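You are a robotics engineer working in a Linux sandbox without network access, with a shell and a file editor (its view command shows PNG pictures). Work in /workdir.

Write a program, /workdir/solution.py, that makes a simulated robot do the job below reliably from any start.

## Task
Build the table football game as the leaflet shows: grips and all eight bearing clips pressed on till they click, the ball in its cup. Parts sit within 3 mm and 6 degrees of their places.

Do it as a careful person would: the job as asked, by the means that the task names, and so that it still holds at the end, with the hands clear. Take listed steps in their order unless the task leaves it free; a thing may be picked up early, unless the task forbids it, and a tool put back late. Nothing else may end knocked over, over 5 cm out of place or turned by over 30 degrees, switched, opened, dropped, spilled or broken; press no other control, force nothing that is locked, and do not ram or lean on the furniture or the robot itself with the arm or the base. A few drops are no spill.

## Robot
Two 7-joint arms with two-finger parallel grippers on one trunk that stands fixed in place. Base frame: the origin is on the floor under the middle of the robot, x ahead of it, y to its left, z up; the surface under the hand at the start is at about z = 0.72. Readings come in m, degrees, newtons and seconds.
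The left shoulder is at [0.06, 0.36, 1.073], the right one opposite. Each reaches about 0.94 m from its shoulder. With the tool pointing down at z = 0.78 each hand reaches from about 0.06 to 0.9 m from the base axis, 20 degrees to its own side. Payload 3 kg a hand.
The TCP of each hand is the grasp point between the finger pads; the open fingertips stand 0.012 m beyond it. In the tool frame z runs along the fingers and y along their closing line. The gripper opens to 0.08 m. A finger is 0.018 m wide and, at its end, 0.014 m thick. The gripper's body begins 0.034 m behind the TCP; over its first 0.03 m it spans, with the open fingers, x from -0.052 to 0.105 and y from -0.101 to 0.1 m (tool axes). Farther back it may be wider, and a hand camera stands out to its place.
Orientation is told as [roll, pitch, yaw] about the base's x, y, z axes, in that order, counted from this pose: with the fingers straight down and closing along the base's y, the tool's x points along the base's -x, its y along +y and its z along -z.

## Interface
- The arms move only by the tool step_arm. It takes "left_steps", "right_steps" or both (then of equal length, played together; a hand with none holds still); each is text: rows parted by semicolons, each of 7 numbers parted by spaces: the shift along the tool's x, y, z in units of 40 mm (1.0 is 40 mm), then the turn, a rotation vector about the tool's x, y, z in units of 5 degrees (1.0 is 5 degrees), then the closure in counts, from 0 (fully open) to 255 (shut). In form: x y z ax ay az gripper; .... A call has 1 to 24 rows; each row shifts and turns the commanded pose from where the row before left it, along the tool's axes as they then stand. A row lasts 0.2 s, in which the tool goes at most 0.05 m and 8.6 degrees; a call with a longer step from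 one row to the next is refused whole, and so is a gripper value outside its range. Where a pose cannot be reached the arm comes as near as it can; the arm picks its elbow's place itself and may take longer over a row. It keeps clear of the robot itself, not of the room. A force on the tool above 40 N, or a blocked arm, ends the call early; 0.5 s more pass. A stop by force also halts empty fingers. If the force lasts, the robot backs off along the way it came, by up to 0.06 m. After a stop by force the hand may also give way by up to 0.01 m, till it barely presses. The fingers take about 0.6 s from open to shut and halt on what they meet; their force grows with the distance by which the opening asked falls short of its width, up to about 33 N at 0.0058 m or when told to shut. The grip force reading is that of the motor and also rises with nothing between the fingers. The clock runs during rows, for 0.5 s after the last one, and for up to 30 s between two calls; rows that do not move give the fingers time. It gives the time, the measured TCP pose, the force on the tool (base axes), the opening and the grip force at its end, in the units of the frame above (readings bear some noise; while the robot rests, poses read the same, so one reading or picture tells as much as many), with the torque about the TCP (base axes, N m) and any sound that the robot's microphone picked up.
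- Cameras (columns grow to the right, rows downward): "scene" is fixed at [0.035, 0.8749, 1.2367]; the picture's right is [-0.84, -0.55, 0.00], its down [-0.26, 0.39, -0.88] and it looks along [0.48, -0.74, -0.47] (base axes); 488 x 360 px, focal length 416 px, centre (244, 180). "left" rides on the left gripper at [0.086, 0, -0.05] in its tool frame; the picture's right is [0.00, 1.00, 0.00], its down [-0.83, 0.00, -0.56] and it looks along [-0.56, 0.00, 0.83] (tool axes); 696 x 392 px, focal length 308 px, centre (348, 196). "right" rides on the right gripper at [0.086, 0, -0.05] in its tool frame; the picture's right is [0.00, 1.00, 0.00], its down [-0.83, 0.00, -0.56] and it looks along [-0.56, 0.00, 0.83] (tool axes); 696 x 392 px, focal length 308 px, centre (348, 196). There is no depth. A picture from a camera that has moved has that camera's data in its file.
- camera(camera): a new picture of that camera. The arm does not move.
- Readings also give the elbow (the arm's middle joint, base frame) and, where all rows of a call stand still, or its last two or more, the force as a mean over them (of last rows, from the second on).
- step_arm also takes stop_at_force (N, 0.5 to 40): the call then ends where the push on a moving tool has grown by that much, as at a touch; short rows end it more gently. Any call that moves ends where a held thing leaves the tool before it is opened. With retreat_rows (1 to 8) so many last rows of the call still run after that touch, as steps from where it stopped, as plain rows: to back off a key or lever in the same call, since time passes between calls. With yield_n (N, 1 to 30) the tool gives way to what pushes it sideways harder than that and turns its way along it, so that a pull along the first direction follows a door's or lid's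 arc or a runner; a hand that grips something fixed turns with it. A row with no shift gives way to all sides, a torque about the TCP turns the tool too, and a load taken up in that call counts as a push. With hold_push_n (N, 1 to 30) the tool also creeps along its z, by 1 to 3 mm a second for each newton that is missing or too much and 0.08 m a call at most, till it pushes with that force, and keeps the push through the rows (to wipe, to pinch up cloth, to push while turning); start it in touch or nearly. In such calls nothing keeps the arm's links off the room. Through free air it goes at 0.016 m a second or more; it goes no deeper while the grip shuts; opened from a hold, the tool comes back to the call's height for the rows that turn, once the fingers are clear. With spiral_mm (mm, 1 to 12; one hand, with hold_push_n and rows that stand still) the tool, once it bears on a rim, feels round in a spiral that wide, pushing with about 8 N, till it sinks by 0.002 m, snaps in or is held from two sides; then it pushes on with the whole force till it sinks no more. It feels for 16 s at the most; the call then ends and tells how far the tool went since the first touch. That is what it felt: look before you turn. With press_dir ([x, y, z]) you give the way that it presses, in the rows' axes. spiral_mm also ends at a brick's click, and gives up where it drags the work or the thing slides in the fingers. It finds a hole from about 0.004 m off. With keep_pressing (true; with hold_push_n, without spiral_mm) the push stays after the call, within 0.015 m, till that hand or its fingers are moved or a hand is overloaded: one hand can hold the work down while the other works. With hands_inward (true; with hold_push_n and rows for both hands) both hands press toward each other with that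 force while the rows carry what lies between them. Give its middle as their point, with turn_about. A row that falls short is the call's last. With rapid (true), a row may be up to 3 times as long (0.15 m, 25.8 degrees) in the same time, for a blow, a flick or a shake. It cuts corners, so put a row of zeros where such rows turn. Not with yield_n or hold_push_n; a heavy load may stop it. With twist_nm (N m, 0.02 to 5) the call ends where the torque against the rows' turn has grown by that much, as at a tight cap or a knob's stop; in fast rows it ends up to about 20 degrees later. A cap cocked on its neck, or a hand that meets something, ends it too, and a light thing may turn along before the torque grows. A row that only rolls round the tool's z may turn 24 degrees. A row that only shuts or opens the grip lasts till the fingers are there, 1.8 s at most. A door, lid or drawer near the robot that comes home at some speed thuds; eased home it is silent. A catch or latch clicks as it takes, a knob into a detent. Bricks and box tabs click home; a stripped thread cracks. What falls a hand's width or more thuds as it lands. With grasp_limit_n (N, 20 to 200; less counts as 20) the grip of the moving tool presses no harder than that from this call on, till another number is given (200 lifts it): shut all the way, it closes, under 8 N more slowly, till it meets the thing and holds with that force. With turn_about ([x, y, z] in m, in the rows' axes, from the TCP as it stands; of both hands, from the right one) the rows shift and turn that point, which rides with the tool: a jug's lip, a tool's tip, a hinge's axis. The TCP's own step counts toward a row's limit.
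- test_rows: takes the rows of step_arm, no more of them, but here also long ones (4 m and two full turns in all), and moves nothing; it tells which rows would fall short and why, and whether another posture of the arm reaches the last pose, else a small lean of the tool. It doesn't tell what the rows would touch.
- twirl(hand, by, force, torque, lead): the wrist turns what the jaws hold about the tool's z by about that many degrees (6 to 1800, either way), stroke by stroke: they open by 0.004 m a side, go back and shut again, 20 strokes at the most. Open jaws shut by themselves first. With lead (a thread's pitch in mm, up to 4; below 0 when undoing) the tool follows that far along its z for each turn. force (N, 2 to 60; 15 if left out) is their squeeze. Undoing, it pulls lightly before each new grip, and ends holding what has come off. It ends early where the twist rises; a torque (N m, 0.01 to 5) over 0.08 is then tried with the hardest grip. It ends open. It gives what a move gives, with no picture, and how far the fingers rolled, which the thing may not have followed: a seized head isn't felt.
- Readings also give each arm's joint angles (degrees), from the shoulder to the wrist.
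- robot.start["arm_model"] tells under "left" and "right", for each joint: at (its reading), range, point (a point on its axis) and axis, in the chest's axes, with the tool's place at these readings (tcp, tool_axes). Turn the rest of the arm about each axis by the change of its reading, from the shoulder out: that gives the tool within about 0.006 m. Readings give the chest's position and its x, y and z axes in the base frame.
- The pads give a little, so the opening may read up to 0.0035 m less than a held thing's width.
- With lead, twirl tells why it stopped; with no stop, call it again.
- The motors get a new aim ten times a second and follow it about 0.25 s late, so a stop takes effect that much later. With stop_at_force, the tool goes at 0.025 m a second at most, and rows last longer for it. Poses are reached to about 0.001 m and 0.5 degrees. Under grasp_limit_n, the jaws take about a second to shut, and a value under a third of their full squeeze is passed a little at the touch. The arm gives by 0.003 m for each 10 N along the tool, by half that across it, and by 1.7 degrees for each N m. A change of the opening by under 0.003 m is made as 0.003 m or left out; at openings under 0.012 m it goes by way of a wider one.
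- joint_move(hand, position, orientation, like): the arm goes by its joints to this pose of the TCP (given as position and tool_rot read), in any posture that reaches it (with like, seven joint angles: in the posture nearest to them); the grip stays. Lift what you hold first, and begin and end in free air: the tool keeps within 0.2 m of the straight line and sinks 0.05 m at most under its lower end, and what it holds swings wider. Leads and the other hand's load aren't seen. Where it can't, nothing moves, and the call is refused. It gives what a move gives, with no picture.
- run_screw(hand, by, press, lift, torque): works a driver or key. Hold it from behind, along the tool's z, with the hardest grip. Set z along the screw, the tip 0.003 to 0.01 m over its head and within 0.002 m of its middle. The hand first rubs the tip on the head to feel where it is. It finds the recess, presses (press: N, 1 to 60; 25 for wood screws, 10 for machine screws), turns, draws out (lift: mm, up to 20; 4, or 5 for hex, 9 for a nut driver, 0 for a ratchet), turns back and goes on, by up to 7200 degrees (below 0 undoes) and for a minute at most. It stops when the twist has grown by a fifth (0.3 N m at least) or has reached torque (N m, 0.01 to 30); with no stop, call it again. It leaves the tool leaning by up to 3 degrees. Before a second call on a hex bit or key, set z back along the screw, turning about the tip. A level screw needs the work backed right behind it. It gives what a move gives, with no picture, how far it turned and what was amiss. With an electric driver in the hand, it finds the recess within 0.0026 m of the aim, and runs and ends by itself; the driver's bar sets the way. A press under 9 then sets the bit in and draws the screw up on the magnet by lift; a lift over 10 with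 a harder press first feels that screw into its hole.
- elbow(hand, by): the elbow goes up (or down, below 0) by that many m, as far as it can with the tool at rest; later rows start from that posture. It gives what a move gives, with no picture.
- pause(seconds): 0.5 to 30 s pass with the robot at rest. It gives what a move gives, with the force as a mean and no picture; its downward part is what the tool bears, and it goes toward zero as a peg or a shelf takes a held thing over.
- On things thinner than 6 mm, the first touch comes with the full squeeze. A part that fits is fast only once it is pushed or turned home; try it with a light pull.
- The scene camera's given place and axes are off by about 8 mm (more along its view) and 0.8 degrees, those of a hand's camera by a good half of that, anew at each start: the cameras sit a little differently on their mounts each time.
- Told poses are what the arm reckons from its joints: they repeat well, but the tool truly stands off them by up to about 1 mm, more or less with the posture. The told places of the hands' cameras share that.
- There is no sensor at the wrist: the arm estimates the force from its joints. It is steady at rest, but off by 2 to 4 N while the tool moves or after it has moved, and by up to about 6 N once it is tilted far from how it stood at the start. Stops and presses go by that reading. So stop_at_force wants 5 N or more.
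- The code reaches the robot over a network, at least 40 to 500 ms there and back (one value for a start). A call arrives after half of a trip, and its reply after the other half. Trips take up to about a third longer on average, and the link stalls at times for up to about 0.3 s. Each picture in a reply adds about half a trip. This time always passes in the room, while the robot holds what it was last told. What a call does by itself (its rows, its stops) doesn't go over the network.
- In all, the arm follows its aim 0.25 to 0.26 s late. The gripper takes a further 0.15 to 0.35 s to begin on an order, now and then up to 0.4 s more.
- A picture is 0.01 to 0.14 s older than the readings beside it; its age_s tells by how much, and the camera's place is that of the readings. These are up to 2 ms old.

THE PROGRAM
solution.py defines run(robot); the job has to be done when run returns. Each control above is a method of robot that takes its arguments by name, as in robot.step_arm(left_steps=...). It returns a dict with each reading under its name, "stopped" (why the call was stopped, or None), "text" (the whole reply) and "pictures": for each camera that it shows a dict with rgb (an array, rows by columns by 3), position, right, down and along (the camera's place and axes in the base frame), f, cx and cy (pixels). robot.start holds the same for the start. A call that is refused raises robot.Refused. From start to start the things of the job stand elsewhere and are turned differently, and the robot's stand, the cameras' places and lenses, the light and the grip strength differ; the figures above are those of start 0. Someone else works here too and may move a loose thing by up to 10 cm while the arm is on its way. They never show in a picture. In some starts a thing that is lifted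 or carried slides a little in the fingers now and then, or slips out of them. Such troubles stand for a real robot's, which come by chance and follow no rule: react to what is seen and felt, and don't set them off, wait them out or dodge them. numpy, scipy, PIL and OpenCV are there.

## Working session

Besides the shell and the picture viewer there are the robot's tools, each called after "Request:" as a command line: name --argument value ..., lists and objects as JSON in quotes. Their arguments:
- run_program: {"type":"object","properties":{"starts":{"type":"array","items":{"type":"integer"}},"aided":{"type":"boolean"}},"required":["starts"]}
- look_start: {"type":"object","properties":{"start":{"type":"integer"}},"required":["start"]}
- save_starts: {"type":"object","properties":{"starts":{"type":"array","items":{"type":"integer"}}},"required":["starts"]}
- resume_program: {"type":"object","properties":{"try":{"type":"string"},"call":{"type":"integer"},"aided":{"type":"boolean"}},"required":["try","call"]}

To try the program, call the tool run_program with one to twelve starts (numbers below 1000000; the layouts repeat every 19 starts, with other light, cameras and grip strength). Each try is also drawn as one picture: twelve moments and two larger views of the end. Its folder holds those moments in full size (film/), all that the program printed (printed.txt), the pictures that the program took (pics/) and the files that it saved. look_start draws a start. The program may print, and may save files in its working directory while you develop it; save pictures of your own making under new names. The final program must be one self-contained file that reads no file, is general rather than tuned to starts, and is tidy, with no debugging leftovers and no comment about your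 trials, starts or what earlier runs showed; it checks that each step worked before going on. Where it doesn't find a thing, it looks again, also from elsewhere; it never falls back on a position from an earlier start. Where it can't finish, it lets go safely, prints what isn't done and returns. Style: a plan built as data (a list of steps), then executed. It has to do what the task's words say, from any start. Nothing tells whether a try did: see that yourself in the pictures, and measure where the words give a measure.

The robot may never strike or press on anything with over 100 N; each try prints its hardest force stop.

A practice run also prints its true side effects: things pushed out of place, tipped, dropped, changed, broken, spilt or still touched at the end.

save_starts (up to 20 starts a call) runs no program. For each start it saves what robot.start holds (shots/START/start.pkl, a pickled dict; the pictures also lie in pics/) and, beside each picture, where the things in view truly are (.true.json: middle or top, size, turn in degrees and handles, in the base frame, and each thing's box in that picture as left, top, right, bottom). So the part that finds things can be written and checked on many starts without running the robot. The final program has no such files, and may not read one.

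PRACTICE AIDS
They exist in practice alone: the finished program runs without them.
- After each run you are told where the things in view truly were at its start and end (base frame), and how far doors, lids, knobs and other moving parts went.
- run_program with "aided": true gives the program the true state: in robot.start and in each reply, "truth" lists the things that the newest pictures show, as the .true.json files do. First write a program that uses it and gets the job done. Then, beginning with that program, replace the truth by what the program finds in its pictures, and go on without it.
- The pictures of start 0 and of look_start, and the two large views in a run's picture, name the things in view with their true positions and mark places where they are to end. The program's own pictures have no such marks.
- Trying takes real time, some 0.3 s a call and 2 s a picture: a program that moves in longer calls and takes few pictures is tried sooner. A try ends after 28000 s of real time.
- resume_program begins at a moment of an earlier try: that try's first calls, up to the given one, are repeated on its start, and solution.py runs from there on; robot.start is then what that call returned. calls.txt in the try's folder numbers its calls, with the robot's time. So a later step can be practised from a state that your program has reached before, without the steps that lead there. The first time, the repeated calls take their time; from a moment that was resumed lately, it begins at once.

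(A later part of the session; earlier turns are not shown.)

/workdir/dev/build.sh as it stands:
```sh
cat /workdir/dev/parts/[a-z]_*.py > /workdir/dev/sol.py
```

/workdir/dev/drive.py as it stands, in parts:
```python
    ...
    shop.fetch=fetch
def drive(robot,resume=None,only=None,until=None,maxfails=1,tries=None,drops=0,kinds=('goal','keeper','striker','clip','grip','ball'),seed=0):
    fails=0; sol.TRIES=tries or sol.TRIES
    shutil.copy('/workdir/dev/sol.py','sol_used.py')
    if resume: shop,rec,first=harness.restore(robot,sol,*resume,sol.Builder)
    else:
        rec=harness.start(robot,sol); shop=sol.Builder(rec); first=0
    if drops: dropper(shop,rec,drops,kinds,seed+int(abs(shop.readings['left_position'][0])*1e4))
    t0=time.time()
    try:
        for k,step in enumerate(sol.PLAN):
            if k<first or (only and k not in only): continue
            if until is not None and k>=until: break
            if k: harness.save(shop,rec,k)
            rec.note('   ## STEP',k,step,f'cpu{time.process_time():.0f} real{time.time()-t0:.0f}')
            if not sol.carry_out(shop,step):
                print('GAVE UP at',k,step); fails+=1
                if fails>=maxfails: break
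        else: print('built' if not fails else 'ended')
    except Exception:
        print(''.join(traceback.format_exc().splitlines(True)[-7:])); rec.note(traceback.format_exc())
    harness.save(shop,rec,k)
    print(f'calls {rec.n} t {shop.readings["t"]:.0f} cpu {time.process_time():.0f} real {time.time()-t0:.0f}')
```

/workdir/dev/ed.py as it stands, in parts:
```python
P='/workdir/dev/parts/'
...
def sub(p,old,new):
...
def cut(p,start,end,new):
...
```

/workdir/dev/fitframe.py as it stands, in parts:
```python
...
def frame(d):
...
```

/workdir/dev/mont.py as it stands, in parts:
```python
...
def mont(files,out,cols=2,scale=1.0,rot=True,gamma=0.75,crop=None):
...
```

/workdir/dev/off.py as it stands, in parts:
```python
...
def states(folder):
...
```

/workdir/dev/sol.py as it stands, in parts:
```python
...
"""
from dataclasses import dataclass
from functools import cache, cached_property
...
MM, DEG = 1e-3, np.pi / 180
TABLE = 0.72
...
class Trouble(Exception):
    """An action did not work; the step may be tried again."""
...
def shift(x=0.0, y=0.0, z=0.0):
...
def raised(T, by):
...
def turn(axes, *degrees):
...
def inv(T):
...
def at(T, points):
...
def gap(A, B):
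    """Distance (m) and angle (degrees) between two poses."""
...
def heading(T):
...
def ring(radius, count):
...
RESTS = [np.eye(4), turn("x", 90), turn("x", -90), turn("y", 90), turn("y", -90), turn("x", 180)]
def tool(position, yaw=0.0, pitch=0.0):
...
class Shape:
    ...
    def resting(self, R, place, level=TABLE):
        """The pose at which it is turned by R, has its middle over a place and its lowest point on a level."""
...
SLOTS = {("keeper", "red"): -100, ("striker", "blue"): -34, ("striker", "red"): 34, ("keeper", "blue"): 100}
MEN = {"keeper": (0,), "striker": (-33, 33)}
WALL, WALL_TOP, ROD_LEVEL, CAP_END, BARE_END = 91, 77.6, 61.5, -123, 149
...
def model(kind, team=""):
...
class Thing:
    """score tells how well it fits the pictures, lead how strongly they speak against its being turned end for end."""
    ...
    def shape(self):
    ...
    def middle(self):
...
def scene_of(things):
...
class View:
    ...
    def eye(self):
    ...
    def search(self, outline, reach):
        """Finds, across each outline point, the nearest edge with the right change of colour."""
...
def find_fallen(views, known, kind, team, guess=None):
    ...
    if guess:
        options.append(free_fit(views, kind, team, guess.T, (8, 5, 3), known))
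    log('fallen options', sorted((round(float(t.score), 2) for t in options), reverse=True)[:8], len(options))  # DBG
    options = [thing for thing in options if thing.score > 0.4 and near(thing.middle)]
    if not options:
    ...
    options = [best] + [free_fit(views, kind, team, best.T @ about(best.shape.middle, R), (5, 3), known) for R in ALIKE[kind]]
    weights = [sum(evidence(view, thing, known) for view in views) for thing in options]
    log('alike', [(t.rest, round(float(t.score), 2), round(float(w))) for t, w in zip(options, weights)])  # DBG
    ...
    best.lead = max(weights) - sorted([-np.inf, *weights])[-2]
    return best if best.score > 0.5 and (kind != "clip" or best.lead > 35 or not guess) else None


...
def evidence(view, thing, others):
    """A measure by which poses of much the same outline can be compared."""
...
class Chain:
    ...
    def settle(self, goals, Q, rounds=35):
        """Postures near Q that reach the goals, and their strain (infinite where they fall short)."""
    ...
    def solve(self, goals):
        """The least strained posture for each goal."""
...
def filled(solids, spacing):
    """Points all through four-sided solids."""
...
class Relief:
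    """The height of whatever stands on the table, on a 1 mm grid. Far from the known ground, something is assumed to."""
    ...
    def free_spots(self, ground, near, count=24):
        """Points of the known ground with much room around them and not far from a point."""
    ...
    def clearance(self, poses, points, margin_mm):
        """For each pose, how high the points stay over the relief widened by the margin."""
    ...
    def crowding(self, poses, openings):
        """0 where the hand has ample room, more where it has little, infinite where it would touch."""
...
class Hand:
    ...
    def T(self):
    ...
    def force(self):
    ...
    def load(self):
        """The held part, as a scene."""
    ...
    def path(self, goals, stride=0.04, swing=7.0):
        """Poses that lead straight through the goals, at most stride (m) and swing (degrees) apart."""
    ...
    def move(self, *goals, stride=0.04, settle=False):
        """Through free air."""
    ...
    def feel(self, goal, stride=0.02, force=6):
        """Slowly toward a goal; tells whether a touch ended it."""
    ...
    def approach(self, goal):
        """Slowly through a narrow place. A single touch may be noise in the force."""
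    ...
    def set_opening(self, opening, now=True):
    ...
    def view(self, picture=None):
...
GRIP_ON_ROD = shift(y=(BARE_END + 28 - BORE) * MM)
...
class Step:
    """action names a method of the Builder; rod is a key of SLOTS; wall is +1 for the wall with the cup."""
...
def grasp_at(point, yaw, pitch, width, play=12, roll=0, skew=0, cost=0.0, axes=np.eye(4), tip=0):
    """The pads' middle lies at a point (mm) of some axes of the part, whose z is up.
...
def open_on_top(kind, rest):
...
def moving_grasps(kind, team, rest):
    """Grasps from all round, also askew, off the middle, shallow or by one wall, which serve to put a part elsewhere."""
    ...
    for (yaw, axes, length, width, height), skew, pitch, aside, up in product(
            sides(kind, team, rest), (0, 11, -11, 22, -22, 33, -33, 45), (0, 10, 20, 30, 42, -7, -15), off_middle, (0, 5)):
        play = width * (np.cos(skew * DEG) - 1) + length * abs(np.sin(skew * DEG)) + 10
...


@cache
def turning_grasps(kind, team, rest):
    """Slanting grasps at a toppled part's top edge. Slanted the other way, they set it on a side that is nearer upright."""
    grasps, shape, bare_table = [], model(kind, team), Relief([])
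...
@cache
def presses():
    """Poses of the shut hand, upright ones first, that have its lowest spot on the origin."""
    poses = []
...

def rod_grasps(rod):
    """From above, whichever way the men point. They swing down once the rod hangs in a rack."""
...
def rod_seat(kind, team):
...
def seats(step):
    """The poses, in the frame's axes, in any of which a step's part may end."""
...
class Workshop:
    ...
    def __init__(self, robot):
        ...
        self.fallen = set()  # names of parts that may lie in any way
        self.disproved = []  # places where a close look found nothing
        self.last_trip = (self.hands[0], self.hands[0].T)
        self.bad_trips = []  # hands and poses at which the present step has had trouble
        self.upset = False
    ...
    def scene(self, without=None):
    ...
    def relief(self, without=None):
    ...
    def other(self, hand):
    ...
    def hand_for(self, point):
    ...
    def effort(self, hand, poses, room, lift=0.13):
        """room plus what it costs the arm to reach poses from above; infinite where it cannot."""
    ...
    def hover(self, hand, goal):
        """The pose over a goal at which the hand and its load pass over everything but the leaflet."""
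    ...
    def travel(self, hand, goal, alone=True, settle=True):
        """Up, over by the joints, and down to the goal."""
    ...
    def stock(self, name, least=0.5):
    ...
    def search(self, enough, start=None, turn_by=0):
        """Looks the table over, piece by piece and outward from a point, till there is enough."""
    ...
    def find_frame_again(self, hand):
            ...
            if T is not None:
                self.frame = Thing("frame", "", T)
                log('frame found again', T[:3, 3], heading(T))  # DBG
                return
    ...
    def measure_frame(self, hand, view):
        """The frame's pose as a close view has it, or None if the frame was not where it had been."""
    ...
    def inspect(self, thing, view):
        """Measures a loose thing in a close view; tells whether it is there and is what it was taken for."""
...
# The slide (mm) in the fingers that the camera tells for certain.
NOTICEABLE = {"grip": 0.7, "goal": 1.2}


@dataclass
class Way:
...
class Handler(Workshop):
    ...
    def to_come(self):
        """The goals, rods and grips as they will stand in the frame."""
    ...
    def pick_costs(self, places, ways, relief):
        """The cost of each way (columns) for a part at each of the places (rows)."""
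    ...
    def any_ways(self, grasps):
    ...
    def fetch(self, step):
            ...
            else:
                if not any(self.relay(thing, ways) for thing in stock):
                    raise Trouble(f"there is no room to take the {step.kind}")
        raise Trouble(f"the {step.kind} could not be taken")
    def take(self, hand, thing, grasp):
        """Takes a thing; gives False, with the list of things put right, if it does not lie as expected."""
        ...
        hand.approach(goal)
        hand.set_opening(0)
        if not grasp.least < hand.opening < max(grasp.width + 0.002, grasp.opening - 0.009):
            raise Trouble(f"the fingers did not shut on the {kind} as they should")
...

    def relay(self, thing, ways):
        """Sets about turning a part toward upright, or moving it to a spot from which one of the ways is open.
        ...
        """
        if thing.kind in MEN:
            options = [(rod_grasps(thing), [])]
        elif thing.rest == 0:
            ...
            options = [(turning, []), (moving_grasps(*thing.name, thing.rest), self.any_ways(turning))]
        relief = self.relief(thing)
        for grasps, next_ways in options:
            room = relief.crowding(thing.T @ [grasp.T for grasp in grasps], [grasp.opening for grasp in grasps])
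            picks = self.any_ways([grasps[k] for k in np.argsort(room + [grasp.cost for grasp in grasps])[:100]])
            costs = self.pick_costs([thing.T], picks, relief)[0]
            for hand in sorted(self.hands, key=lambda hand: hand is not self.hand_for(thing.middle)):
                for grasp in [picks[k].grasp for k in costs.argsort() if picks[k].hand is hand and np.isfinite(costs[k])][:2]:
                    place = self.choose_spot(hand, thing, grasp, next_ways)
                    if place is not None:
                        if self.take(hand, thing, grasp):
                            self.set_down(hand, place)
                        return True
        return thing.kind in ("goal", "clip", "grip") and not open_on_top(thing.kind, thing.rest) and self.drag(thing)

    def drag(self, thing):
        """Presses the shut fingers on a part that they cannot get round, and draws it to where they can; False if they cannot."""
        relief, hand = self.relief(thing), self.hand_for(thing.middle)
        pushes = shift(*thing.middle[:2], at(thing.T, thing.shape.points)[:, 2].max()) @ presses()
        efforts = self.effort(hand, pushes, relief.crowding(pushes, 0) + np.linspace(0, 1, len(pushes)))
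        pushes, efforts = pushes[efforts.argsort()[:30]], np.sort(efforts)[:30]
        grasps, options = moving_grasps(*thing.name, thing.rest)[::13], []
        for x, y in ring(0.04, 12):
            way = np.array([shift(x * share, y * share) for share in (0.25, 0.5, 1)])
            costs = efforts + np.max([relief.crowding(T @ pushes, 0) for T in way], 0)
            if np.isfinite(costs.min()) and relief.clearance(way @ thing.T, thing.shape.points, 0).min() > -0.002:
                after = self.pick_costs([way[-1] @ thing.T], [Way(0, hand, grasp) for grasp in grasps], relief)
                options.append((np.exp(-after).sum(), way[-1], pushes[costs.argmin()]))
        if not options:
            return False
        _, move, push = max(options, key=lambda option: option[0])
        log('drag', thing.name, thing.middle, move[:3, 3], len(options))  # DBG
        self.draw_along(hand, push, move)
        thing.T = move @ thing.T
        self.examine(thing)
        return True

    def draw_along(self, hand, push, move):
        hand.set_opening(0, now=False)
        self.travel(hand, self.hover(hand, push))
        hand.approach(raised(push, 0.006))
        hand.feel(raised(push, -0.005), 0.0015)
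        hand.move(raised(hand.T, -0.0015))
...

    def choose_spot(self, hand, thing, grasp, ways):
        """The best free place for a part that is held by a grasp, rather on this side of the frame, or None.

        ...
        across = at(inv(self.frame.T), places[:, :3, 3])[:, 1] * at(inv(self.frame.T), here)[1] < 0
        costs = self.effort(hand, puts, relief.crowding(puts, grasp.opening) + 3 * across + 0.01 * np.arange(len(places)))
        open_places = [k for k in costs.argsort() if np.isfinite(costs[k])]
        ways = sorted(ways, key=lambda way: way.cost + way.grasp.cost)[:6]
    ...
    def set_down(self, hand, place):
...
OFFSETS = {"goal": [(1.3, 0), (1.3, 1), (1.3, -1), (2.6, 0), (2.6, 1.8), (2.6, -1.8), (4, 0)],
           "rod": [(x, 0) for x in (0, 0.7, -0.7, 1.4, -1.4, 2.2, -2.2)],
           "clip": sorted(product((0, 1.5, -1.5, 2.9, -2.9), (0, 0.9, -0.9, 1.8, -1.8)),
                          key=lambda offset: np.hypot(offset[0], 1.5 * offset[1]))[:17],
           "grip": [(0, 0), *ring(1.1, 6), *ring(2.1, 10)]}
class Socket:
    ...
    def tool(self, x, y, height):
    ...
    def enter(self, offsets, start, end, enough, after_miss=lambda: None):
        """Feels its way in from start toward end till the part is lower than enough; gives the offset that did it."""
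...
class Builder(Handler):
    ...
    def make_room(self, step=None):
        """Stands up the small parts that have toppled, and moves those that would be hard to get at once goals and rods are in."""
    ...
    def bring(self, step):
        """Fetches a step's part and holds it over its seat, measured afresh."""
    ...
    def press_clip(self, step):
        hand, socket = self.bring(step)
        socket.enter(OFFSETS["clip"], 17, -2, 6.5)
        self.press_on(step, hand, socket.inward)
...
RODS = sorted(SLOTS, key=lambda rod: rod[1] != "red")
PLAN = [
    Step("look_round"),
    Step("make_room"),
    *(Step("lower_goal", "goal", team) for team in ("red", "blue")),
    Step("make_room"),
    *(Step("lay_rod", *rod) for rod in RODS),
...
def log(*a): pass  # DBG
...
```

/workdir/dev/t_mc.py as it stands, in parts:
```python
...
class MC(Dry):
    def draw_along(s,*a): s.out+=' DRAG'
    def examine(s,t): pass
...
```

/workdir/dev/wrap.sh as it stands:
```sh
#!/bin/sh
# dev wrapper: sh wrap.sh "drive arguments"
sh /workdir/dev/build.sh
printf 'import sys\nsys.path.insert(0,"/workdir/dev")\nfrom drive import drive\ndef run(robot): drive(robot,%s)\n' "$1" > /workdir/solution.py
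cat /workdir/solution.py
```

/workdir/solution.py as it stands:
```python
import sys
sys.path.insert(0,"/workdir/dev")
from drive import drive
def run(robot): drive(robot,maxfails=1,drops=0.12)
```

View /workdir/tmp/a.png

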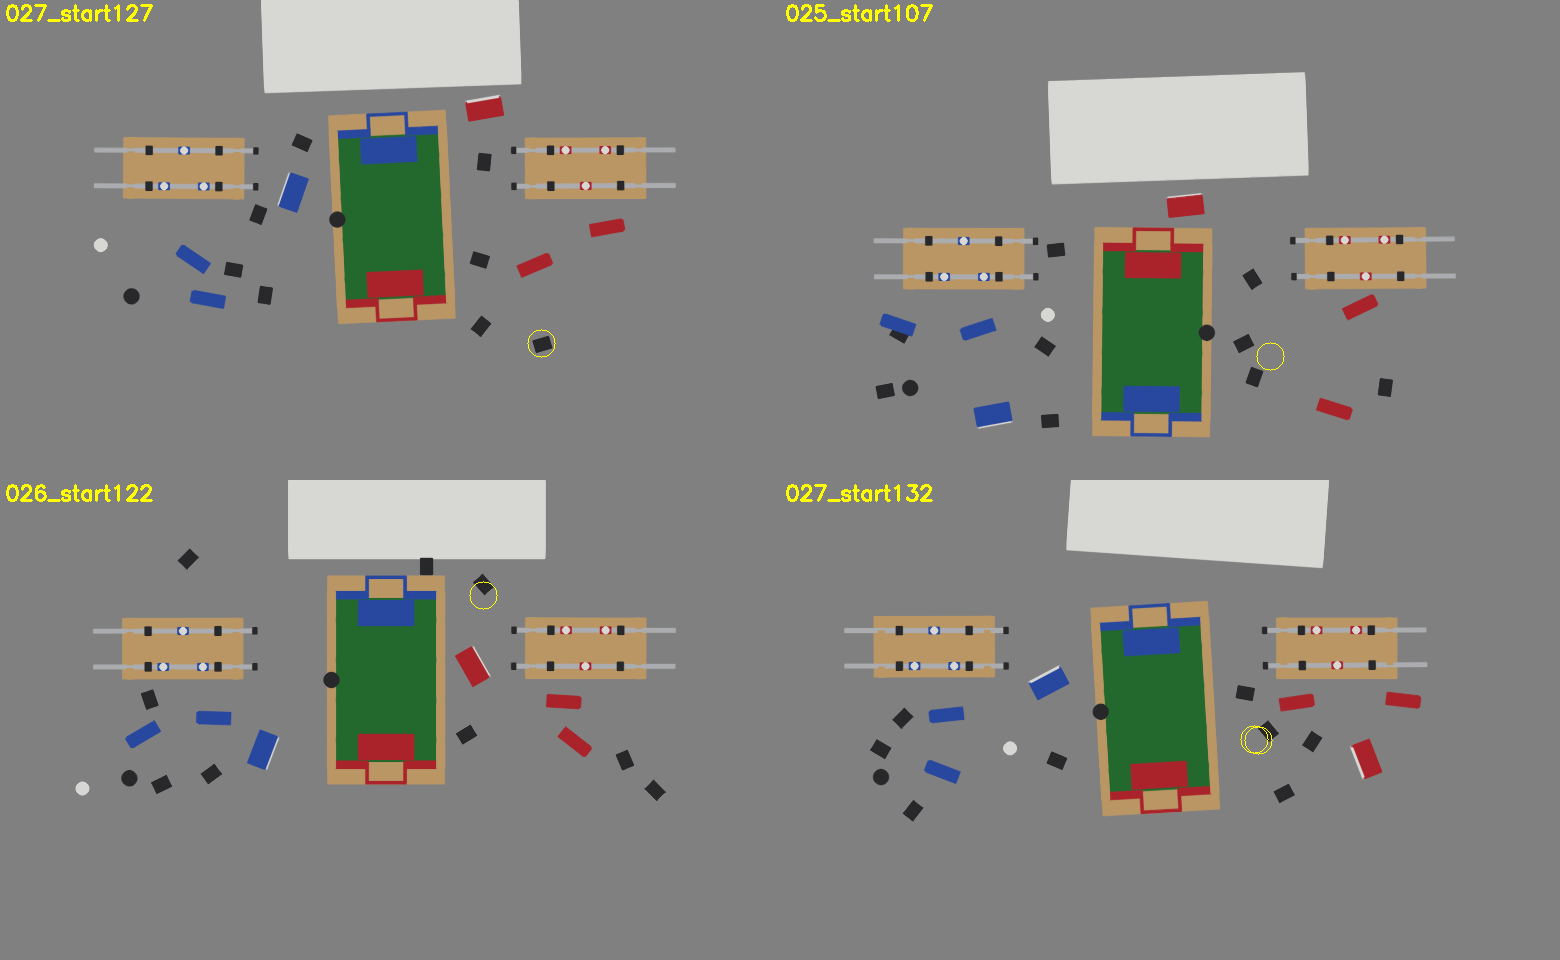

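```bash
cd /workdir; export OMP_NUM_THREADS=1 OPENBLAS_NUM_THREADS=1; cat > dev/t_zone.py <<'E'
import sys; sys.path.insert(0,'/workdir/dev')
from off import *
from multiprocessing import Pool
F=shift(.6,0,TABLE)
def game(grips):
    s=[(model('frame'),F)]
    for rod in SLOTS:
        s+=[(model(*rod),F@rod_seat(*rod)),(model('goal',rod[1]),F@seats(Step('','goal',rod[1]))[0])]
        if rod in grips: s.append((model('grip',rod[1]),F@rod_seat(*rod)@GRIP_ON_ROD))
    return s
R={0:Relief(game([])),1:Relief(game(RODS[:2]))}
def can(rel,t,T=None):
    g=moving_grasps(*t.name,t.rest)
    return np.isfinite(rel.crowding((t.T if T is None else T)@np.array([x.T for x in g]),[x.opening for x in g])).any()
def one(seed):
    rng=np.random.default_rng(seed); kind=('clip','grip')[seed%2]; rel=R[seed%2]
    while True:
        t=Thing(kind,'red'*(kind=='grip'),np.eye(4)); X,Y=rng.uniform(-.15,.15),rng.uniform(.105,.2)*rng.choice([-1,1])
        t.T=t.shape.resting(turn('z',rng.uniform(0,360))@RESTS[rng.choice([0,1,5]) if kind=='clip' else 0],(.6+X,Y))
        if np.abs(at(t.T,t.shape.points)[:,1]).min()>.0975: break
    pushes=shift(*t.middle[:2],at(t.T,t.shape.points)[:,2].max())@presses()
    return kind,abs(Y),can(rel,t),np.isfinite(rel.crowding(pushes,0)).any(),can(rel,t,shift(y=np.sign(Y)*.045)@t.T)
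if __name__=='__main__':
    with Pool(2) as p: out=p.map(one,range(240))
    for kind in('clip','grip'):
        for lo in np.arange(.105,.2,.016):
            o=np.array([r[2:] for r in out if r[0]==kind and lo<=r[1]<lo+.016]); print(kind,round(lo*1000),len(o),'grasp, press, frame45',o.mean(0))
E
time python dev/t_zone.py
```

```text
clip 105 6 grasp, press, frame45 [0.333 0.167 1.   ]
clip 121 20 grasp, press, frame45 [0.3 0.2 1. ]
clip 137 20 grasp, press, frame45 [0.9  0.65 1.  ]
clip 153 27 grasp, press, frame45 [1.    0.889 1.   ]
clip 169 25 grasp, press, frame45 [1. 1. 1.]
clip 185 22 grasp, press, frame45 [1. 1. 1.]
grip 105 3 grasp, press, frame45 [0.333 0.    0.667]
grip 121 26 grasp, press, frame45 [0.308 0.308 0.846]
grip 137 19 grasp, press, frame45 [0.789 0.684 1.   ]
grip 153 31 grasp, press, frame45 [0.806 0.839 1.   ]
grip 169 21 grasp, press, frame45 [0.905 0.714 1.   ]
grip 185 20 grasp, press, frame45 [1.  0.9 1. ]
real	1m7.073s
user	2m5.656s
sys	0m6.884s
```

```bash
cd /workdir; export OMP_NUM_THREADS=1 OPENBLAS_NUM_THREADS=1; cat dev/t_plan.py; cat > /tmp/a.py <<'E'
import sys; sys.path.insert(0,'/workdir/dev')
from t_plan import *
f='027_start127'
st=pickle.load(open(f'/workdir/runs/{f}/state_{states(f)[0]}.pkl','rb'))
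class R: start=dict(st['readings']); Refused=Exception
class D(Dry):
    def drag(s,t):
        print('drag',t.middle,s.edge); rel=Relief(s.scene(t)+s.to_come(),s.ground); print(np.array(rel.free_spots(s.ground,t.middle)))
        return False
shop=D(R); shop.__dict__.update(st['shop']); shop.make_room(); print(shop.out); print(cv2.convexHull(np.float32(shop.ground[:,:2]))[::2,0])
E
python /tmp/a.py
```

```text
"""offline: plans every step on the detected worlds"""
import sys; sys.path.insert(0,'/workdir/dev')
from top import *
from multiprocessing import Pool
cv2.setNumThreads(1)
class R:
    Refused=Exception
    def __init__(s,n): s.start=pickle.load(open(f'/workdir/shots/{n}/start.pkl','rb'))
class Dry(Builder):
    out=''
    def search(s,*a,**k): pass
    def take(s,hand,thing,grasp):
        s.cost=s.pick_costs([thing.T],[Way(0,hand,grasp)],s.relief(thing))[0,0]
        s.things.remove(thing); hand.held=Load(thing.kind,thing.team,inv(grasp.shut),thing.score,0,grasp); return True
    def set_down(s,hand,place):
        l=hand.held; hand.held=None; s.things.append(Thing(l.kind,l.team,place,l.score)); s.out+=f' <{l.kind[:2]}{s.cost:.1f}>'
def plan(W,n=0):
    shop=Dry(R(n)); shop.frame=W[0]; shop.things=[t for t in W[1:] if t.kind not in LOOSE]; shop.edge=0.25; shop.note([t for t in W[1:] if t.kind in LOOSE]); t0=time.time()
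    for step in PLAN:
        try:
            if step.action=='make_room': shop.make_room(step)
            if not step.kind: continue
            way=shop.fetch(step); way.hand.held=None; shop.built[step]=Thing(step.kind,step.team,seats(step)[0])
            if shop.cost>2.2 or way.cost>2.2: shop.out+=f' {step.kind[:2]}{shop.cost:.1f}/{way.cost:.1f}'
        except Trouble as e: shop.out+=f' [{e}]'
    return f'{time.time()-t0:.0f}s'+shop.out
def one(n): return f'{n}: '+plan(world(n),n)
if __name__=='__main__':
    with Pool(2) as p:
        for l in p.imap(one,[int(a) for a in sys.argv[1:]] or range(19)): print(l,flush=True)
drag [ 0.427 -0.253  0.729] 0.40800000000000025
[[ 0.59 -0.26]
 [ 0.61 -0.21]
 [ 0.63 -0.29]
 [ 0.48  0.14]
 [ 0.63 -0.16]
 [ 0.61  0.23]
 [ 0.76 -0.16]
 [ 0.54  0.16]
 [ 0.56  0.21]
 [ 0.62  0.39]
 [ 0.61  0.44]]
 <cl2.4> <gr0.3> <cl1.5> <cl1.1> <cl2.3> <cl1.1>
[[ 0.842 -0.182]
 [ 0.601  0.489]
 [ 0.594  0.493]
 [ 0.587  0.491]
 [ 0.496  0.33 ]
 [ 0.462  0.086]
 [ 0.448 -0.268]
 [ 0.623 -0.389]]
```

```bash
cd /workdir; export OMP_NUM_THREADS=1 OPENBLAS_NUM_THREADS=1; cp -r dev/parts dev/parts_v027; cat dev/ed.py; cat > /tmp/e.py <<'E'
import sys; sys.path.insert(0,'/workdir/dev')
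from ed import *
sub('h','''        return thing.kind in ("goal", "clip", "grip") and not open_on_top(thing.kind, thing.rest) and self.drag(thing)
''','''        return False
''')
cut('h','    def drag(self, thing):','    def choose_spot','')
cut('f','@cache\ndef presses','def rod_grasps','')
sub('i','socket.enter(OFFSETS["clip"], 17, -2, 6.5)','socket.enter(OFFSETS["clip"], 17, -2, 8.3)')
sub('i','1.5 * offset[1]))[:17]','1.5 * offset[1]))[:21]')
sub('d','weights = [sum(evidence(view, thing, known) for view in views) for thing in options]','weights = [sum(evidence(view, thing, known) for view in views) + 1000 * thing.score * (kind == "clip") for thing in options]')
sub('d','best.lead > 35','best.lead > 50')
sub('h','''        hand.set_opening(0)
        if not grasp.least''','''        hand.set_opening(grasp.width - SQUEEZE)
        if not grasp.least''')
sub('h','''NOTICEABLE = {"grip": 0.7, "goal": 1.2}
''','''NOTICEABLE = {"grip": 0.7, "goal": 1.2}
# Told to shut by this much more than a part allows, the fingers hold with their full force.
SQUEEZE = 8 * MM
''')
E
python /tmp/e.py; sh dev/build.sh; grep -n "def choose_spot" -B4 dev/sol.py | head; grep -n "def rod_grasps" -B4 dev/sol.py; time timeout 570 python dev/t_mc.py 1
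```

```text
P='/workdir/dev/parts/'
import glob
def _p(p): return glob.glob(P+p+'_*.py')[0] if len(p)==1 else p
def sub(p,old,new):
    p=_p(p); s=open(p).read(); assert s.count(old)==1,(p,old,s.count(old)); open(p,'w').write(s.replace(old,new))
def cut(p,start,end,new):
    p=_p(p); s=open(p).read(); a=s.index(start); b=s.index(end,a) if end else len(s); open(p,'w').write(s[:a]+new+s[b:])
1745-                            self.set_down(hand, place)
1746-                        return True
1747-        return False
1748-
1749:    def choose_spot(self, hand, thing, grasp, ways):
1219-            grasps.append(grasp)
1220-    return grasps
1221-
1222-
1223:def rod_grasps(rod):
19 plans, relays 4.2105263157894735
real	1m27.035s
user	2m43.053s
sys	0m4.091s
```

```bash
cd /workdir; export OMP_NUM_THREADS=1 OPENBLAS_NUM_THREADS=1; (time python dev/t_mc.py 8 move) > tmp/mc_move.txt 2>&1; cat tmp/mc_move.txt
```

```text
Still running in the background as job /tmp/bash_jobs.1000/e8365ddac795 (pid 10223).
```

```bash
cd /workdir; cat tmp/mc_move.txt; cat /tmp/bash_jobs.1000/e8365ddac795/rc 2>/dev/null; pgrep -fa t_mc | head -3
```

```text
0 4  <gr0.9> <cl1.9> <cl1.0> [there is no room to take the clip: [[0.67, 0.22]]] <gr2.2>
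1 5  <cl2.3> <ba1.0> <cl0.3> [there is no room to take the clip: [[0.9, -0.35]]]
13 3  <cl1.2> <cl1.6> <cl1.1> <cl1.2> <cl0.7> [there is no room to take the clip: [[0.8, 0.19]]]
152 plans, relays 4.2894736842105265

real	11m20.839s
user	22m10.936s
sys	0m18.744s
0
```

```bash
cd /workdir; export OMP_NUM_THREADS=1 OPENBLAS_NUM_THREADS=1; cat > /tmp/a.py <<'E'
import sys; sys.path.insert(0,'/workdir/dev')
import t_mc
from t_mc import *
ims=[]
class M(MC):
    def relay(s,t,ways):
        r=super().relay(t,ways)
        if not r:
            rel=s.relief(t); g=moving_grasps(*t.name,t.rest); room=rel.crowding(t.T@np.array([x.T for x in g]),[x.opening for x in g])
            print('   relay fails',t.kind,t.middle[:2],len(s.built),'grasps free',np.isfinite(room).sum())
            if len(s.built)>=6: ims.append(top(s.scene(),0.6,str(len(s.built)),[np.c_[cv2.convexHull(np.float32(s.ground[:,:2]))[:,0],np.zeros(len(cv2.convexHull(np.float32(s.ground[:,:2]))))]]))
        return r
t_mc.MC=M
for a in((0,4,1),(1,5,1),(13,3,1)): print(one(a))
mont(ims[:4],'/workdir/tmp/a.png',2,1,False,1)
E
python /tmp/a.py
```

```text
   relay fails clip [0.672 0.222] 0 grasps free 0
   relay fails clip [0.672 0.222] 2 grasps free 0
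   relay fails clip [0.672 0.222] 13 grasps free 0
(0, 4, ' <gr0.9> <cl1.9> <cl1.0> [there is no room to take the clip: [[0.67, 0.22]]] <gr2.2>')
   relay fails clip [ 0.9   -0.353] 0 grasps free 62
   relay fails clip [ 0.9   -0.353] 2 grasps free 62
   relay fails clip [ 0.9   -0.353] 13 grasps free 62
(1, 5, ' <cl2.3> <ba1.0> <cl0.3> [there is no room to take the clip: [[0.9, -0.35]]]')
   relay fails clip [0.801 0.189] 0 grasps free 0
   relay fails clip [0.801 0.189] 2 grasps free 0
   relay fails clip [0.801 0.189] 13 grasps free 0
(13, 3, ' <cl1.2> <cl1.6> <cl1.1> <cl1.2> <cl0.7> [there is no room to take the clip: [[0.8, 0.19]]]')
```

View /workdir/tmp/a.png

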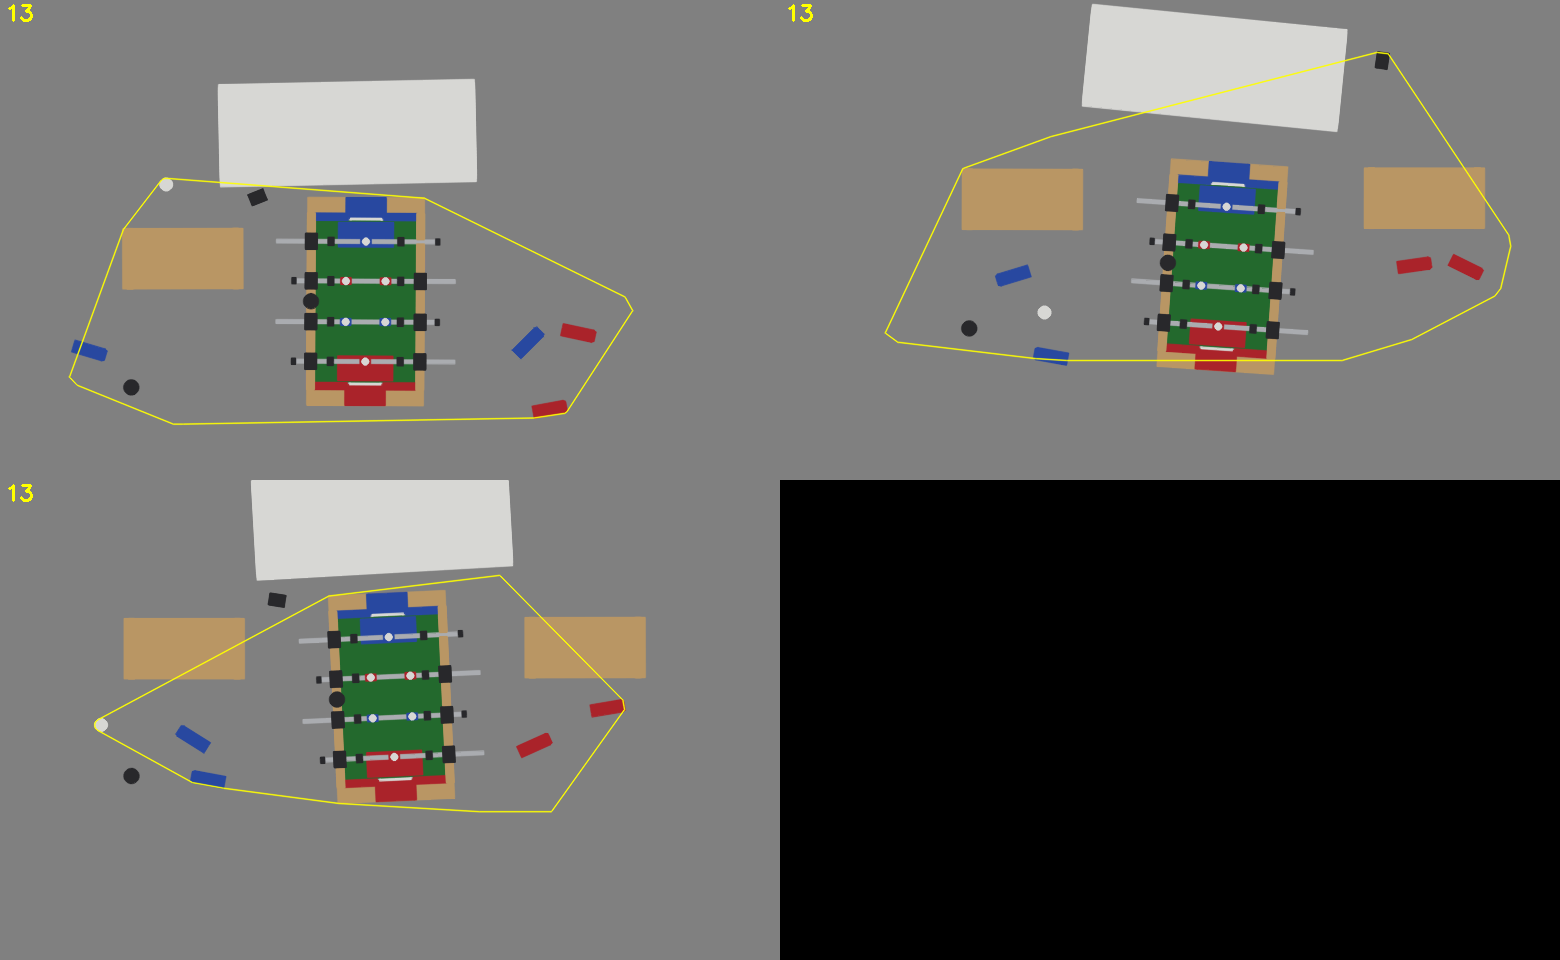

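```bash
cd /workdir; export OMP_NUM_THREADS=1 OPENBLAS_NUM_THREADS=1; cat > /tmp/e.py <<'E'
import sys; sys.path.insert(0,'/workdir/dev')
from ed import *
sub('f','def rod_grasps(rod):','''def wall_grasps(kind):
    """Grasps by which the frame or a rack can be drawn over the table."""
    if kind == "rack":
        return [grasp_at((0, y * 88.2, 51), yaw, 0, 9.6, 16) for y, yaw in product((-1, 1), (0, 180))]
    return [grasp_at((x, y * WALL, 70), yaw, 0, 12, 16, cost=abs(x) / 100)
            for (x, y), yaw in product(((0, -1), *product((-67, 67), (-1, 1))), (0, 180))]


def rod_grasps(rod):''')
cut('h','''        relief = self.relief(thing)
        for grasps, next_ways in options:''','    def choose_spot','''        for grasps, next_ways in options:
            picks = self.open_ways(thing, grasps)
            for hand in sorted(self.hands, key=lambda hand: hand is not self.hand_for(thing.middle)):
                for grasp in [pick.grasp for pick in picks if pick.hand is hand][:2]:
                    place = self.choose_spot(hand, thing, grasp, next_ways)
                    if place is not None:
                        if self.take(hand, thing, grasp):
                            self.set_down(hand, place)
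                        return True
        return False

    def open_ways(self, thing, grasps):
        """The ways, best first, in which a thing can be taken by one of many grasps."""
        relief = self.relief(thing)
        room = relief.crowding(thing.T @ [grasp.T for grasp in grasps], [grasp.opening for grasp in grasps])
        picks = self.any_ways([grasps[k] for k in np.argsort(room + [grasp.cost for grasp in grasps])[:100]])
        costs = self.pick_costs([thing.T], picks, relief)[0]
        return [picks[k] for k in costs.argsort() if np.isfinite(costs[k])]

    def make_way(self, thing):
        """Draws the frame or an empty rack a little aside, so that the fingers get at a part; False if that would not help."""
        racks = [rack for rack in self.stock(("rack", ""))
                 if not any(rod.kind in MEN and gap(rod.T, rack.T)[0] < 0.1 for rod in self.things)]
        options = []
        for fixture in [self.frame, *racks]:
            if fixture in self.drawn or np.linalg.norm(fixture.middle - thing.middle) > 0.3:
                continue
            start, own = fixture.T, self.game()[1:] if fixture is self.frame else []
            points = np.vstack([at(start, filled(fixture.shape.solids[:1], 0.008))] + [at(T, shape.points) for shape, T in own])
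            around = Relief(scene_of(self.things) if fixture is self.frame else self.scene(fixture), self.ground)
            holds = self.any_ways(wall_grasps(fixture.kind))
            costs = self.pick_costs([start], holds, self.relief())[0]
            for x, y in ring(ASIDE, 8):
                course = np.array([shift(x / 2, y / 2), shift(x, y)])
                on_table = x > -MM or points[:, 0].min() + x > self.edge + 0.01
                if on_table and around.clearance(course, points, 5).min() > -2 * MM:
                    fixture.T = course[1] @ start
                    totals = costs + self.pick_costs([fixture.T], holds, self.relief())[0]
                    if np.isfinite(totals.min()):
                        gain = len(self.open_ways(thing, moving_grasps(*thing.name, thing.rest)))
                        options.append((gain, fixture, holds[totals.argmin()], course[1]))
                    fixture.T = start
        gain, *best = max(options, key=lambda option: option[0], default=(0,))
        log('make way', thing.name, thing.middle, [(o[0], o[1].kind) for o in options])  # DBG
        if gain:
            self.draw_aside(*best)
        return bool(gain)

    def draw_aside(self, fixture, way, move):
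        hand, grasp = way.hand, way.grasp

        def measured():
            return self.measure_frame(hand, hand.view()) is not None if fixture is self.frame else self.inspect(fixture, hand.view())

        hand.set_opening(0.08, now=False)
        self.travel(hand, raised(fixture.T @ grasp.T, 0.11))
        if not measured():
            raise Trouble(f"the {fixture.kind} is not where it was")
        hold = fixture.T @ grasp.T
        hand.set_opening(grasp.opening, now=False)
        self.travel(hand, self.hover(hand, hold))
        hand.approach(hold)
        hand.set_opening(grasp.width - SQUEEZE)
        hand.feel(move @ hold, 0.004, 20)
        hand.set_opening(grasp.opening)
        self.drawn.add(fixture)
        fixture.T = shift(*(hand.T - hold)[:2, 3]) @ fixture.T
        hand.move(raised(hand.aim, 0.11), settle=True)
        log('drawn', fixture.kind, (hand.T - hold)[:2, 3] * 1000)  # DBG
        measured()

''')
sub('h','''                if not any(self.relay(thing, ways) for thing in stock):
''','''                if not any(self.relay(thing, ways) for thing in stock) and (step.kind in MEN or not self.make_way(stock[0])):
''')
sub('h','''SQUEEZE = 8 * MM
''','''SQUEEZE = 8 * MM
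# How far the frame or a rack may be drawn from its place.
ASIDE = 42 * MM
''')
sub('g','''        self.disproved = []  # places where a close look found nothing
''','''        self.disproved = []  # places where a close look found nothing
        self.drawn = set()   # the frame or racks, once they have been drawn aside
''')
sub('g','''                self.frame = Thing("frame", "", T)
                log('frame found again\'''','''                self.frame = self.frame or Thing("frame", "", T)
                self.frame.T = T
                log('frame found again\'''')
sub('/workdir/dev/t_mc.py',"    def draw_along(s,*a): s.out+=' DRAG'","    def draw_aside(s,f,w,m): s.out+=f' DRAG {f.kind} {m[:2,3]}'; f.T=m@f.T; s.drawn.add(f)")
E
python /tmp/e.py; sh dev/build.sh; cat > /tmp/a.py <<'E'
import sys; sys.path.insert(0,'/workdir/dev')
import t_mc,sol
from t_mc import *
sol.log=lambda *a: print(*a) if a[0]=='make way' else None
class M(MC):
    def relay(s,t,ways):
        r=super().relay(t,ways)
        if not r:
            p=s.open_ways(t,moving_grasps(*t.name,t.rest)); print('   relay fails',t.kind,t.middle[:2],len(s.built),'open',len(p),[w.hand.side for w in p[:3]])
            if not p:
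                rel=s.relief(t); g=moving_grasps(*t.name,t.rest); P=t.T@np.array([x.T for x in g]); room=rel.crowding(P,[x.opening for x in g]); f=np.isfinite(room)
                if f.any():
                    h=s.hand_for(t.middle); q,st=h.chain.solve(P[f]); print(np.isfinite(st).sum(),np.isfinite(h.chain.settle(raised(P[f],.13),q,12)[1]).sum(),np.isfinite(h.chain.settle(raised(P[f],.09),q,12)[1]).sum())
        return r
t_mc.MC=M
for a in((0,4,1),(1,5,1),(13,3,1)): t0=time.time(); print(one(a),time.time()-t0)
E
python /tmp/a.py
```

```text
   relay fails clip [0.672 0.222] 0 open 0 []
   relay fails clip [0.672 0.222] 2 open 0 []
   relay fails clip [0.672 0.222] 13 open 0 []
make way ('clip', '') [0.672 0.222 0.729] [(0, 'frame'), (1, 'frame'), (19, 'frame'), (26, 'frame'), (26, 'frame'), (0, 'rack'), (0, 'rack'), (0, 'rack'), (0, 'rack'), (0, 'rack'), (0, 'rack'), (0, 'rack'), (0, 'rack')]
(0, 4, ' <gr0.9> <cl1.9> <cl1.0> DRAG frame [-0.03 -0.03] <cl2.3> <gr3.1> <gr1.4>') 16.905796766281128
   relay fails clip [ 0.9   -0.353] 0 open 0 []
0 1 0
   relay fails clip [ 0.9   -0.353] 2 open 0 []
0 1 0
   relay fails clip [ 0.9   -0.353] 13 open 0 []
0 1 0
make way ('clip', '') [ 0.9   -0.353  0.729] [(0, 'rack'), (0, 'rack'), (0, 'rack'), (0, 'rack'), (0, 'rack'), (0, 'rack'), (0, 'rack')]
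(1, 5, ' <cl2.3> <ba1.0> <cl0.3> [there is no room to take the clip: [[0.9, -0.35]]]') 12.21250033378601
   relay fails clip [0.801 0.189] 0 open 0 []
   relay fails clip [0.801 0.189] 2 open 0 []
   relay fails clip [0.801 0.189] 13 open 0 []
make way ('clip', '') [0.801 0.189 0.729] [(0, 'frame'), (8, 'frame'), (33, 'frame'), (64, 'frame'), (41, 'frame')]
(13, 3, ' <cl1.2> <cl1.6> <cl1.1> <cl1.2> <cl0.7> DRAG frame [-0.03 -0.03] <cl1.1>') 13.347386121749878
```

```bash
cd /workdir; grep -H "# take" runs/02[5-7]*/trace.txt | python3 -c "
import sys,re
for l in sys.stdin:
    m=re.search(r'\[([^\]]*)\]',l); p=eval(m.group(1))
    if p[0]>.83: print(l.strip()[5:150])
"
```

```text
025_start101/trace.txt:   # take left  clip [0.909, 0.4087, 0.72] grasp [-1.43, 7.36, 18.39] 2.89 11.0
025_start103/trace.txt:   # take left  clip [0.8693, 0.3374, 0.72] grasp [0.52, -0.0, 17.38] 0.4 0.0
026_start115/trace.txt:   # take right  clip [0.9005, -0.3521, 0.72] grasp [0.82, 1.26, 18.39] 3.02 33.0
026_start122/trace.txt:   # take left  clip [0.8691, 0.3372, 0.72] grasp [0.52, -0.0, 17.38] 0.4 0.0
027_start134/trace.txt:   # take right  clip [0.8994, -0.3519, 0.72] grasp [-0.82, -1.26, 18.39] 3.02 33.0
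027_start134/trace.txt:   # take right  clip [0.8304, -0.3994, 0.72] grasp [-0.0, 0.0, 16.0] 0.0 0.0
```

```bash
cd /workdir; export OMP_NUM_THREADS=1 OPENBLAS_NUM_THREADS=1; cat > /tmp/e.py <<'E'
import sys; sys.path.insert(0,'/workdir/dev')
from ed import *
sub('f','''@cache
def turning_grasps''','''def off_line(grasps, by):
    """The grasps with the hand shifted along its closing line and opened wider; one finger then slides the part to the other."""
    return [replace(grasp, T=grasp.T @ shift(y=by), opening=grasp.opening + 2 * abs(by))
            for grasp in grasps if grasp.opening + 2 * abs(by) <= 0.08 and grasp.width > 0.01]


@cache
def turning_grasps''')
sub('f','(0, 10, 20, 30, 42, -7, -15)','(0, 10, 20, 30, 42, 50, -7, -15)')
sub('a','from dataclasses import dataclass','from dataclasses import dataclass, replace')
cut('h','''        if thing.kind in MEN:
            options = [(rod_grasps(thing), [])]''','''            picks = self.open_ways''','''        for grasps, next_ways in self.relay_options(thing, ways):
''')
sub('h','''    def relay(self, thing, ways):''','''    def relay_options(self, thing, ways):
        """Lists of grasps, the handiest first, each with the ways of which one has to be open after it."""
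        if thing.kind in MEN:
            yield rod_grasps(thing), []
            return
        if thing.rest:
            turning = turning_grasps(*thing.name, thing.rest)
            yield turning, []
            ways = self.any_ways(turning)
        moving = moving_grasps(*thing.name, thing.rest)
        yield moving, ways
        yield off_line(moving, 16 * MM) + off_line(moving, -16 * MM), ways

    def relay(self, thing, ways):''')
sub('h','''        relief = self.relief(thing)
        room = relief.crowding(thing.T @ [grasp.T for grasp in grasps], [grasp.opening for grasp in grasps])
        picks = self.any_ways([grasps[k] for k in np.argsort(room + [grasp.cost for grasp in grasps])[:100]])
        costs = self.pick_costs([thing.T], picks, relief)[0]
        return [picks[k] for k in costs.argsort() if np.isfinite(costs[k])]
''','''        relief, ways = self.relief(thing), []
        room = relief.crowding(thing.T @ np.reshape([grasp.T for grasp in grasps], (-1, 4, 4)), [grasp.opening for grasp in grasps])
        free = [grasps[k] for k in np.argsort(room + [grasp.cost for grasp in grasps]) if np.isfinite(room[k])]
        while free and not ways:
            picks, free = self.any_ways(free[:100]), free[100:]
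            costs = self.pick_costs([thing.T], picks, relief)[0]
            ways = [picks[k] for k in costs.argsort() if np.isfinite(costs[k])]
        return ways
''')
E
python /tmp/e.py; sh dev/build.sh; python /tmp/a.py
```

```text
(0, 4, ' <gr0.9> <cl3.6> <cl1.9> <cl1.0> <gr2.2>') 10.140211582183838
(1, 5, ' <cl2.3> <ba1.0> <cl6.7> <cl0.3>') 7.759463787078857
   relay fails clip [0.801 0.189] 0 open 0 []
   relay fails clip [0.801 0.189] 2 open 0 []
   relay fails clip [0.801 0.189] 13 open 0 []
make way ('clip', '') [0.801 0.189 0.729] [(0, 'frame'), (8, 'frame'), (33, 'frame'), (64, 'frame'), (41, 'frame')]
(13, 3, ' <cl1.2> <cl1.6> <cl1.1> <cl1.2> <cl0.7> DRAG frame [-0.03 -0.03] <cl1.1>') 14.393178224563599
```

```bash
cd /workdir; export OMP_NUM_THREADS=1 OPENBLAS_NUM_THREADS=1; cat > /tmp/e.py <<'E'
import sys; sys.path.insert(0,'/workdir/dev')
from ed import *
sub('h','''        costs = self.effort(hand, puts, relief.crowding(puts, grasp.opening) + 3 * across + 0.01 * np.arange(len(places)))
''','''        brink = np.maximum(0, self.edge + 0.12 - places[:, 0, 3])
        costs = self.effort(hand, puts, relief.crowding(puts, grasp.opening) + 3 * across + 20 * brink + 0.01 * np.arange(len(places)))
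''')
sub('h','rather on this side of the frame, or None.','rather on this side of the frame and away from the edge, or None.')
sub('/workdir/dev/drive.py','def drive(robot,','''def zoner(shop,rec,seed):
    rng=np.random.default_rng(seed); bring=shop.fetch; chosen=[sol.PLAN[rng.choice([10,12,14,15,17,18,19,20])]]
    def fetch(step):
        way=bring(step); hand=way.hand
        if step not in chosen: return way
        chosen.clear()
        l=sol.at(sol.inv(shop.frame.T),hand.T[:3,3]); q=sol.at(shop.frame.T,[rng.choice([-.067,0,.067,.13,-.13]),np.sign(l[1])*rng.uniform(.118,.135),0])
        shop.travel(hand,sol.tool((q[0],q[1],sol.TABLE+.112),sol.heading(shop.frame.T)+(180 if abs(sol.heading(shop.frame.T))>90 else 0)+rng.uniform(-25,25)))
        hand.set_opening(.05); hand.set_opening(0)
        raise sol.Trouble('TEST DROP '+step.kind)
    shop.fetch=fetch
def drive(robot,zone=False,''')
sub('/workdir/dev/drive.py','    t0=time.time()\n',"    if zone: zoner(shop,rec,seed+int(abs(shop.readings['left_position'][0])*1e4))\n    t0=time.time()\n")
E
python /tmp/e.py; sh dev/wrap.sh "maxfails=1,zone=True"; cat solution.py; time timeout 400 python dev/t_mc.py 2
```

```text
import sys
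sys.path.insert(0,"/workdir/dev")
from drive import drive
def run(robot): drive(robot,maxfails=1,zone=True)
import sys
sys.path.insert(0,"/workdir/dev")
from drive import drive
def run(robot): drive(robot,maxfails=1,zone=True)
38 plans, relays 4.131578947368421
real	3m12.181s
user	6m10.219s
sys	0m8.025s
```

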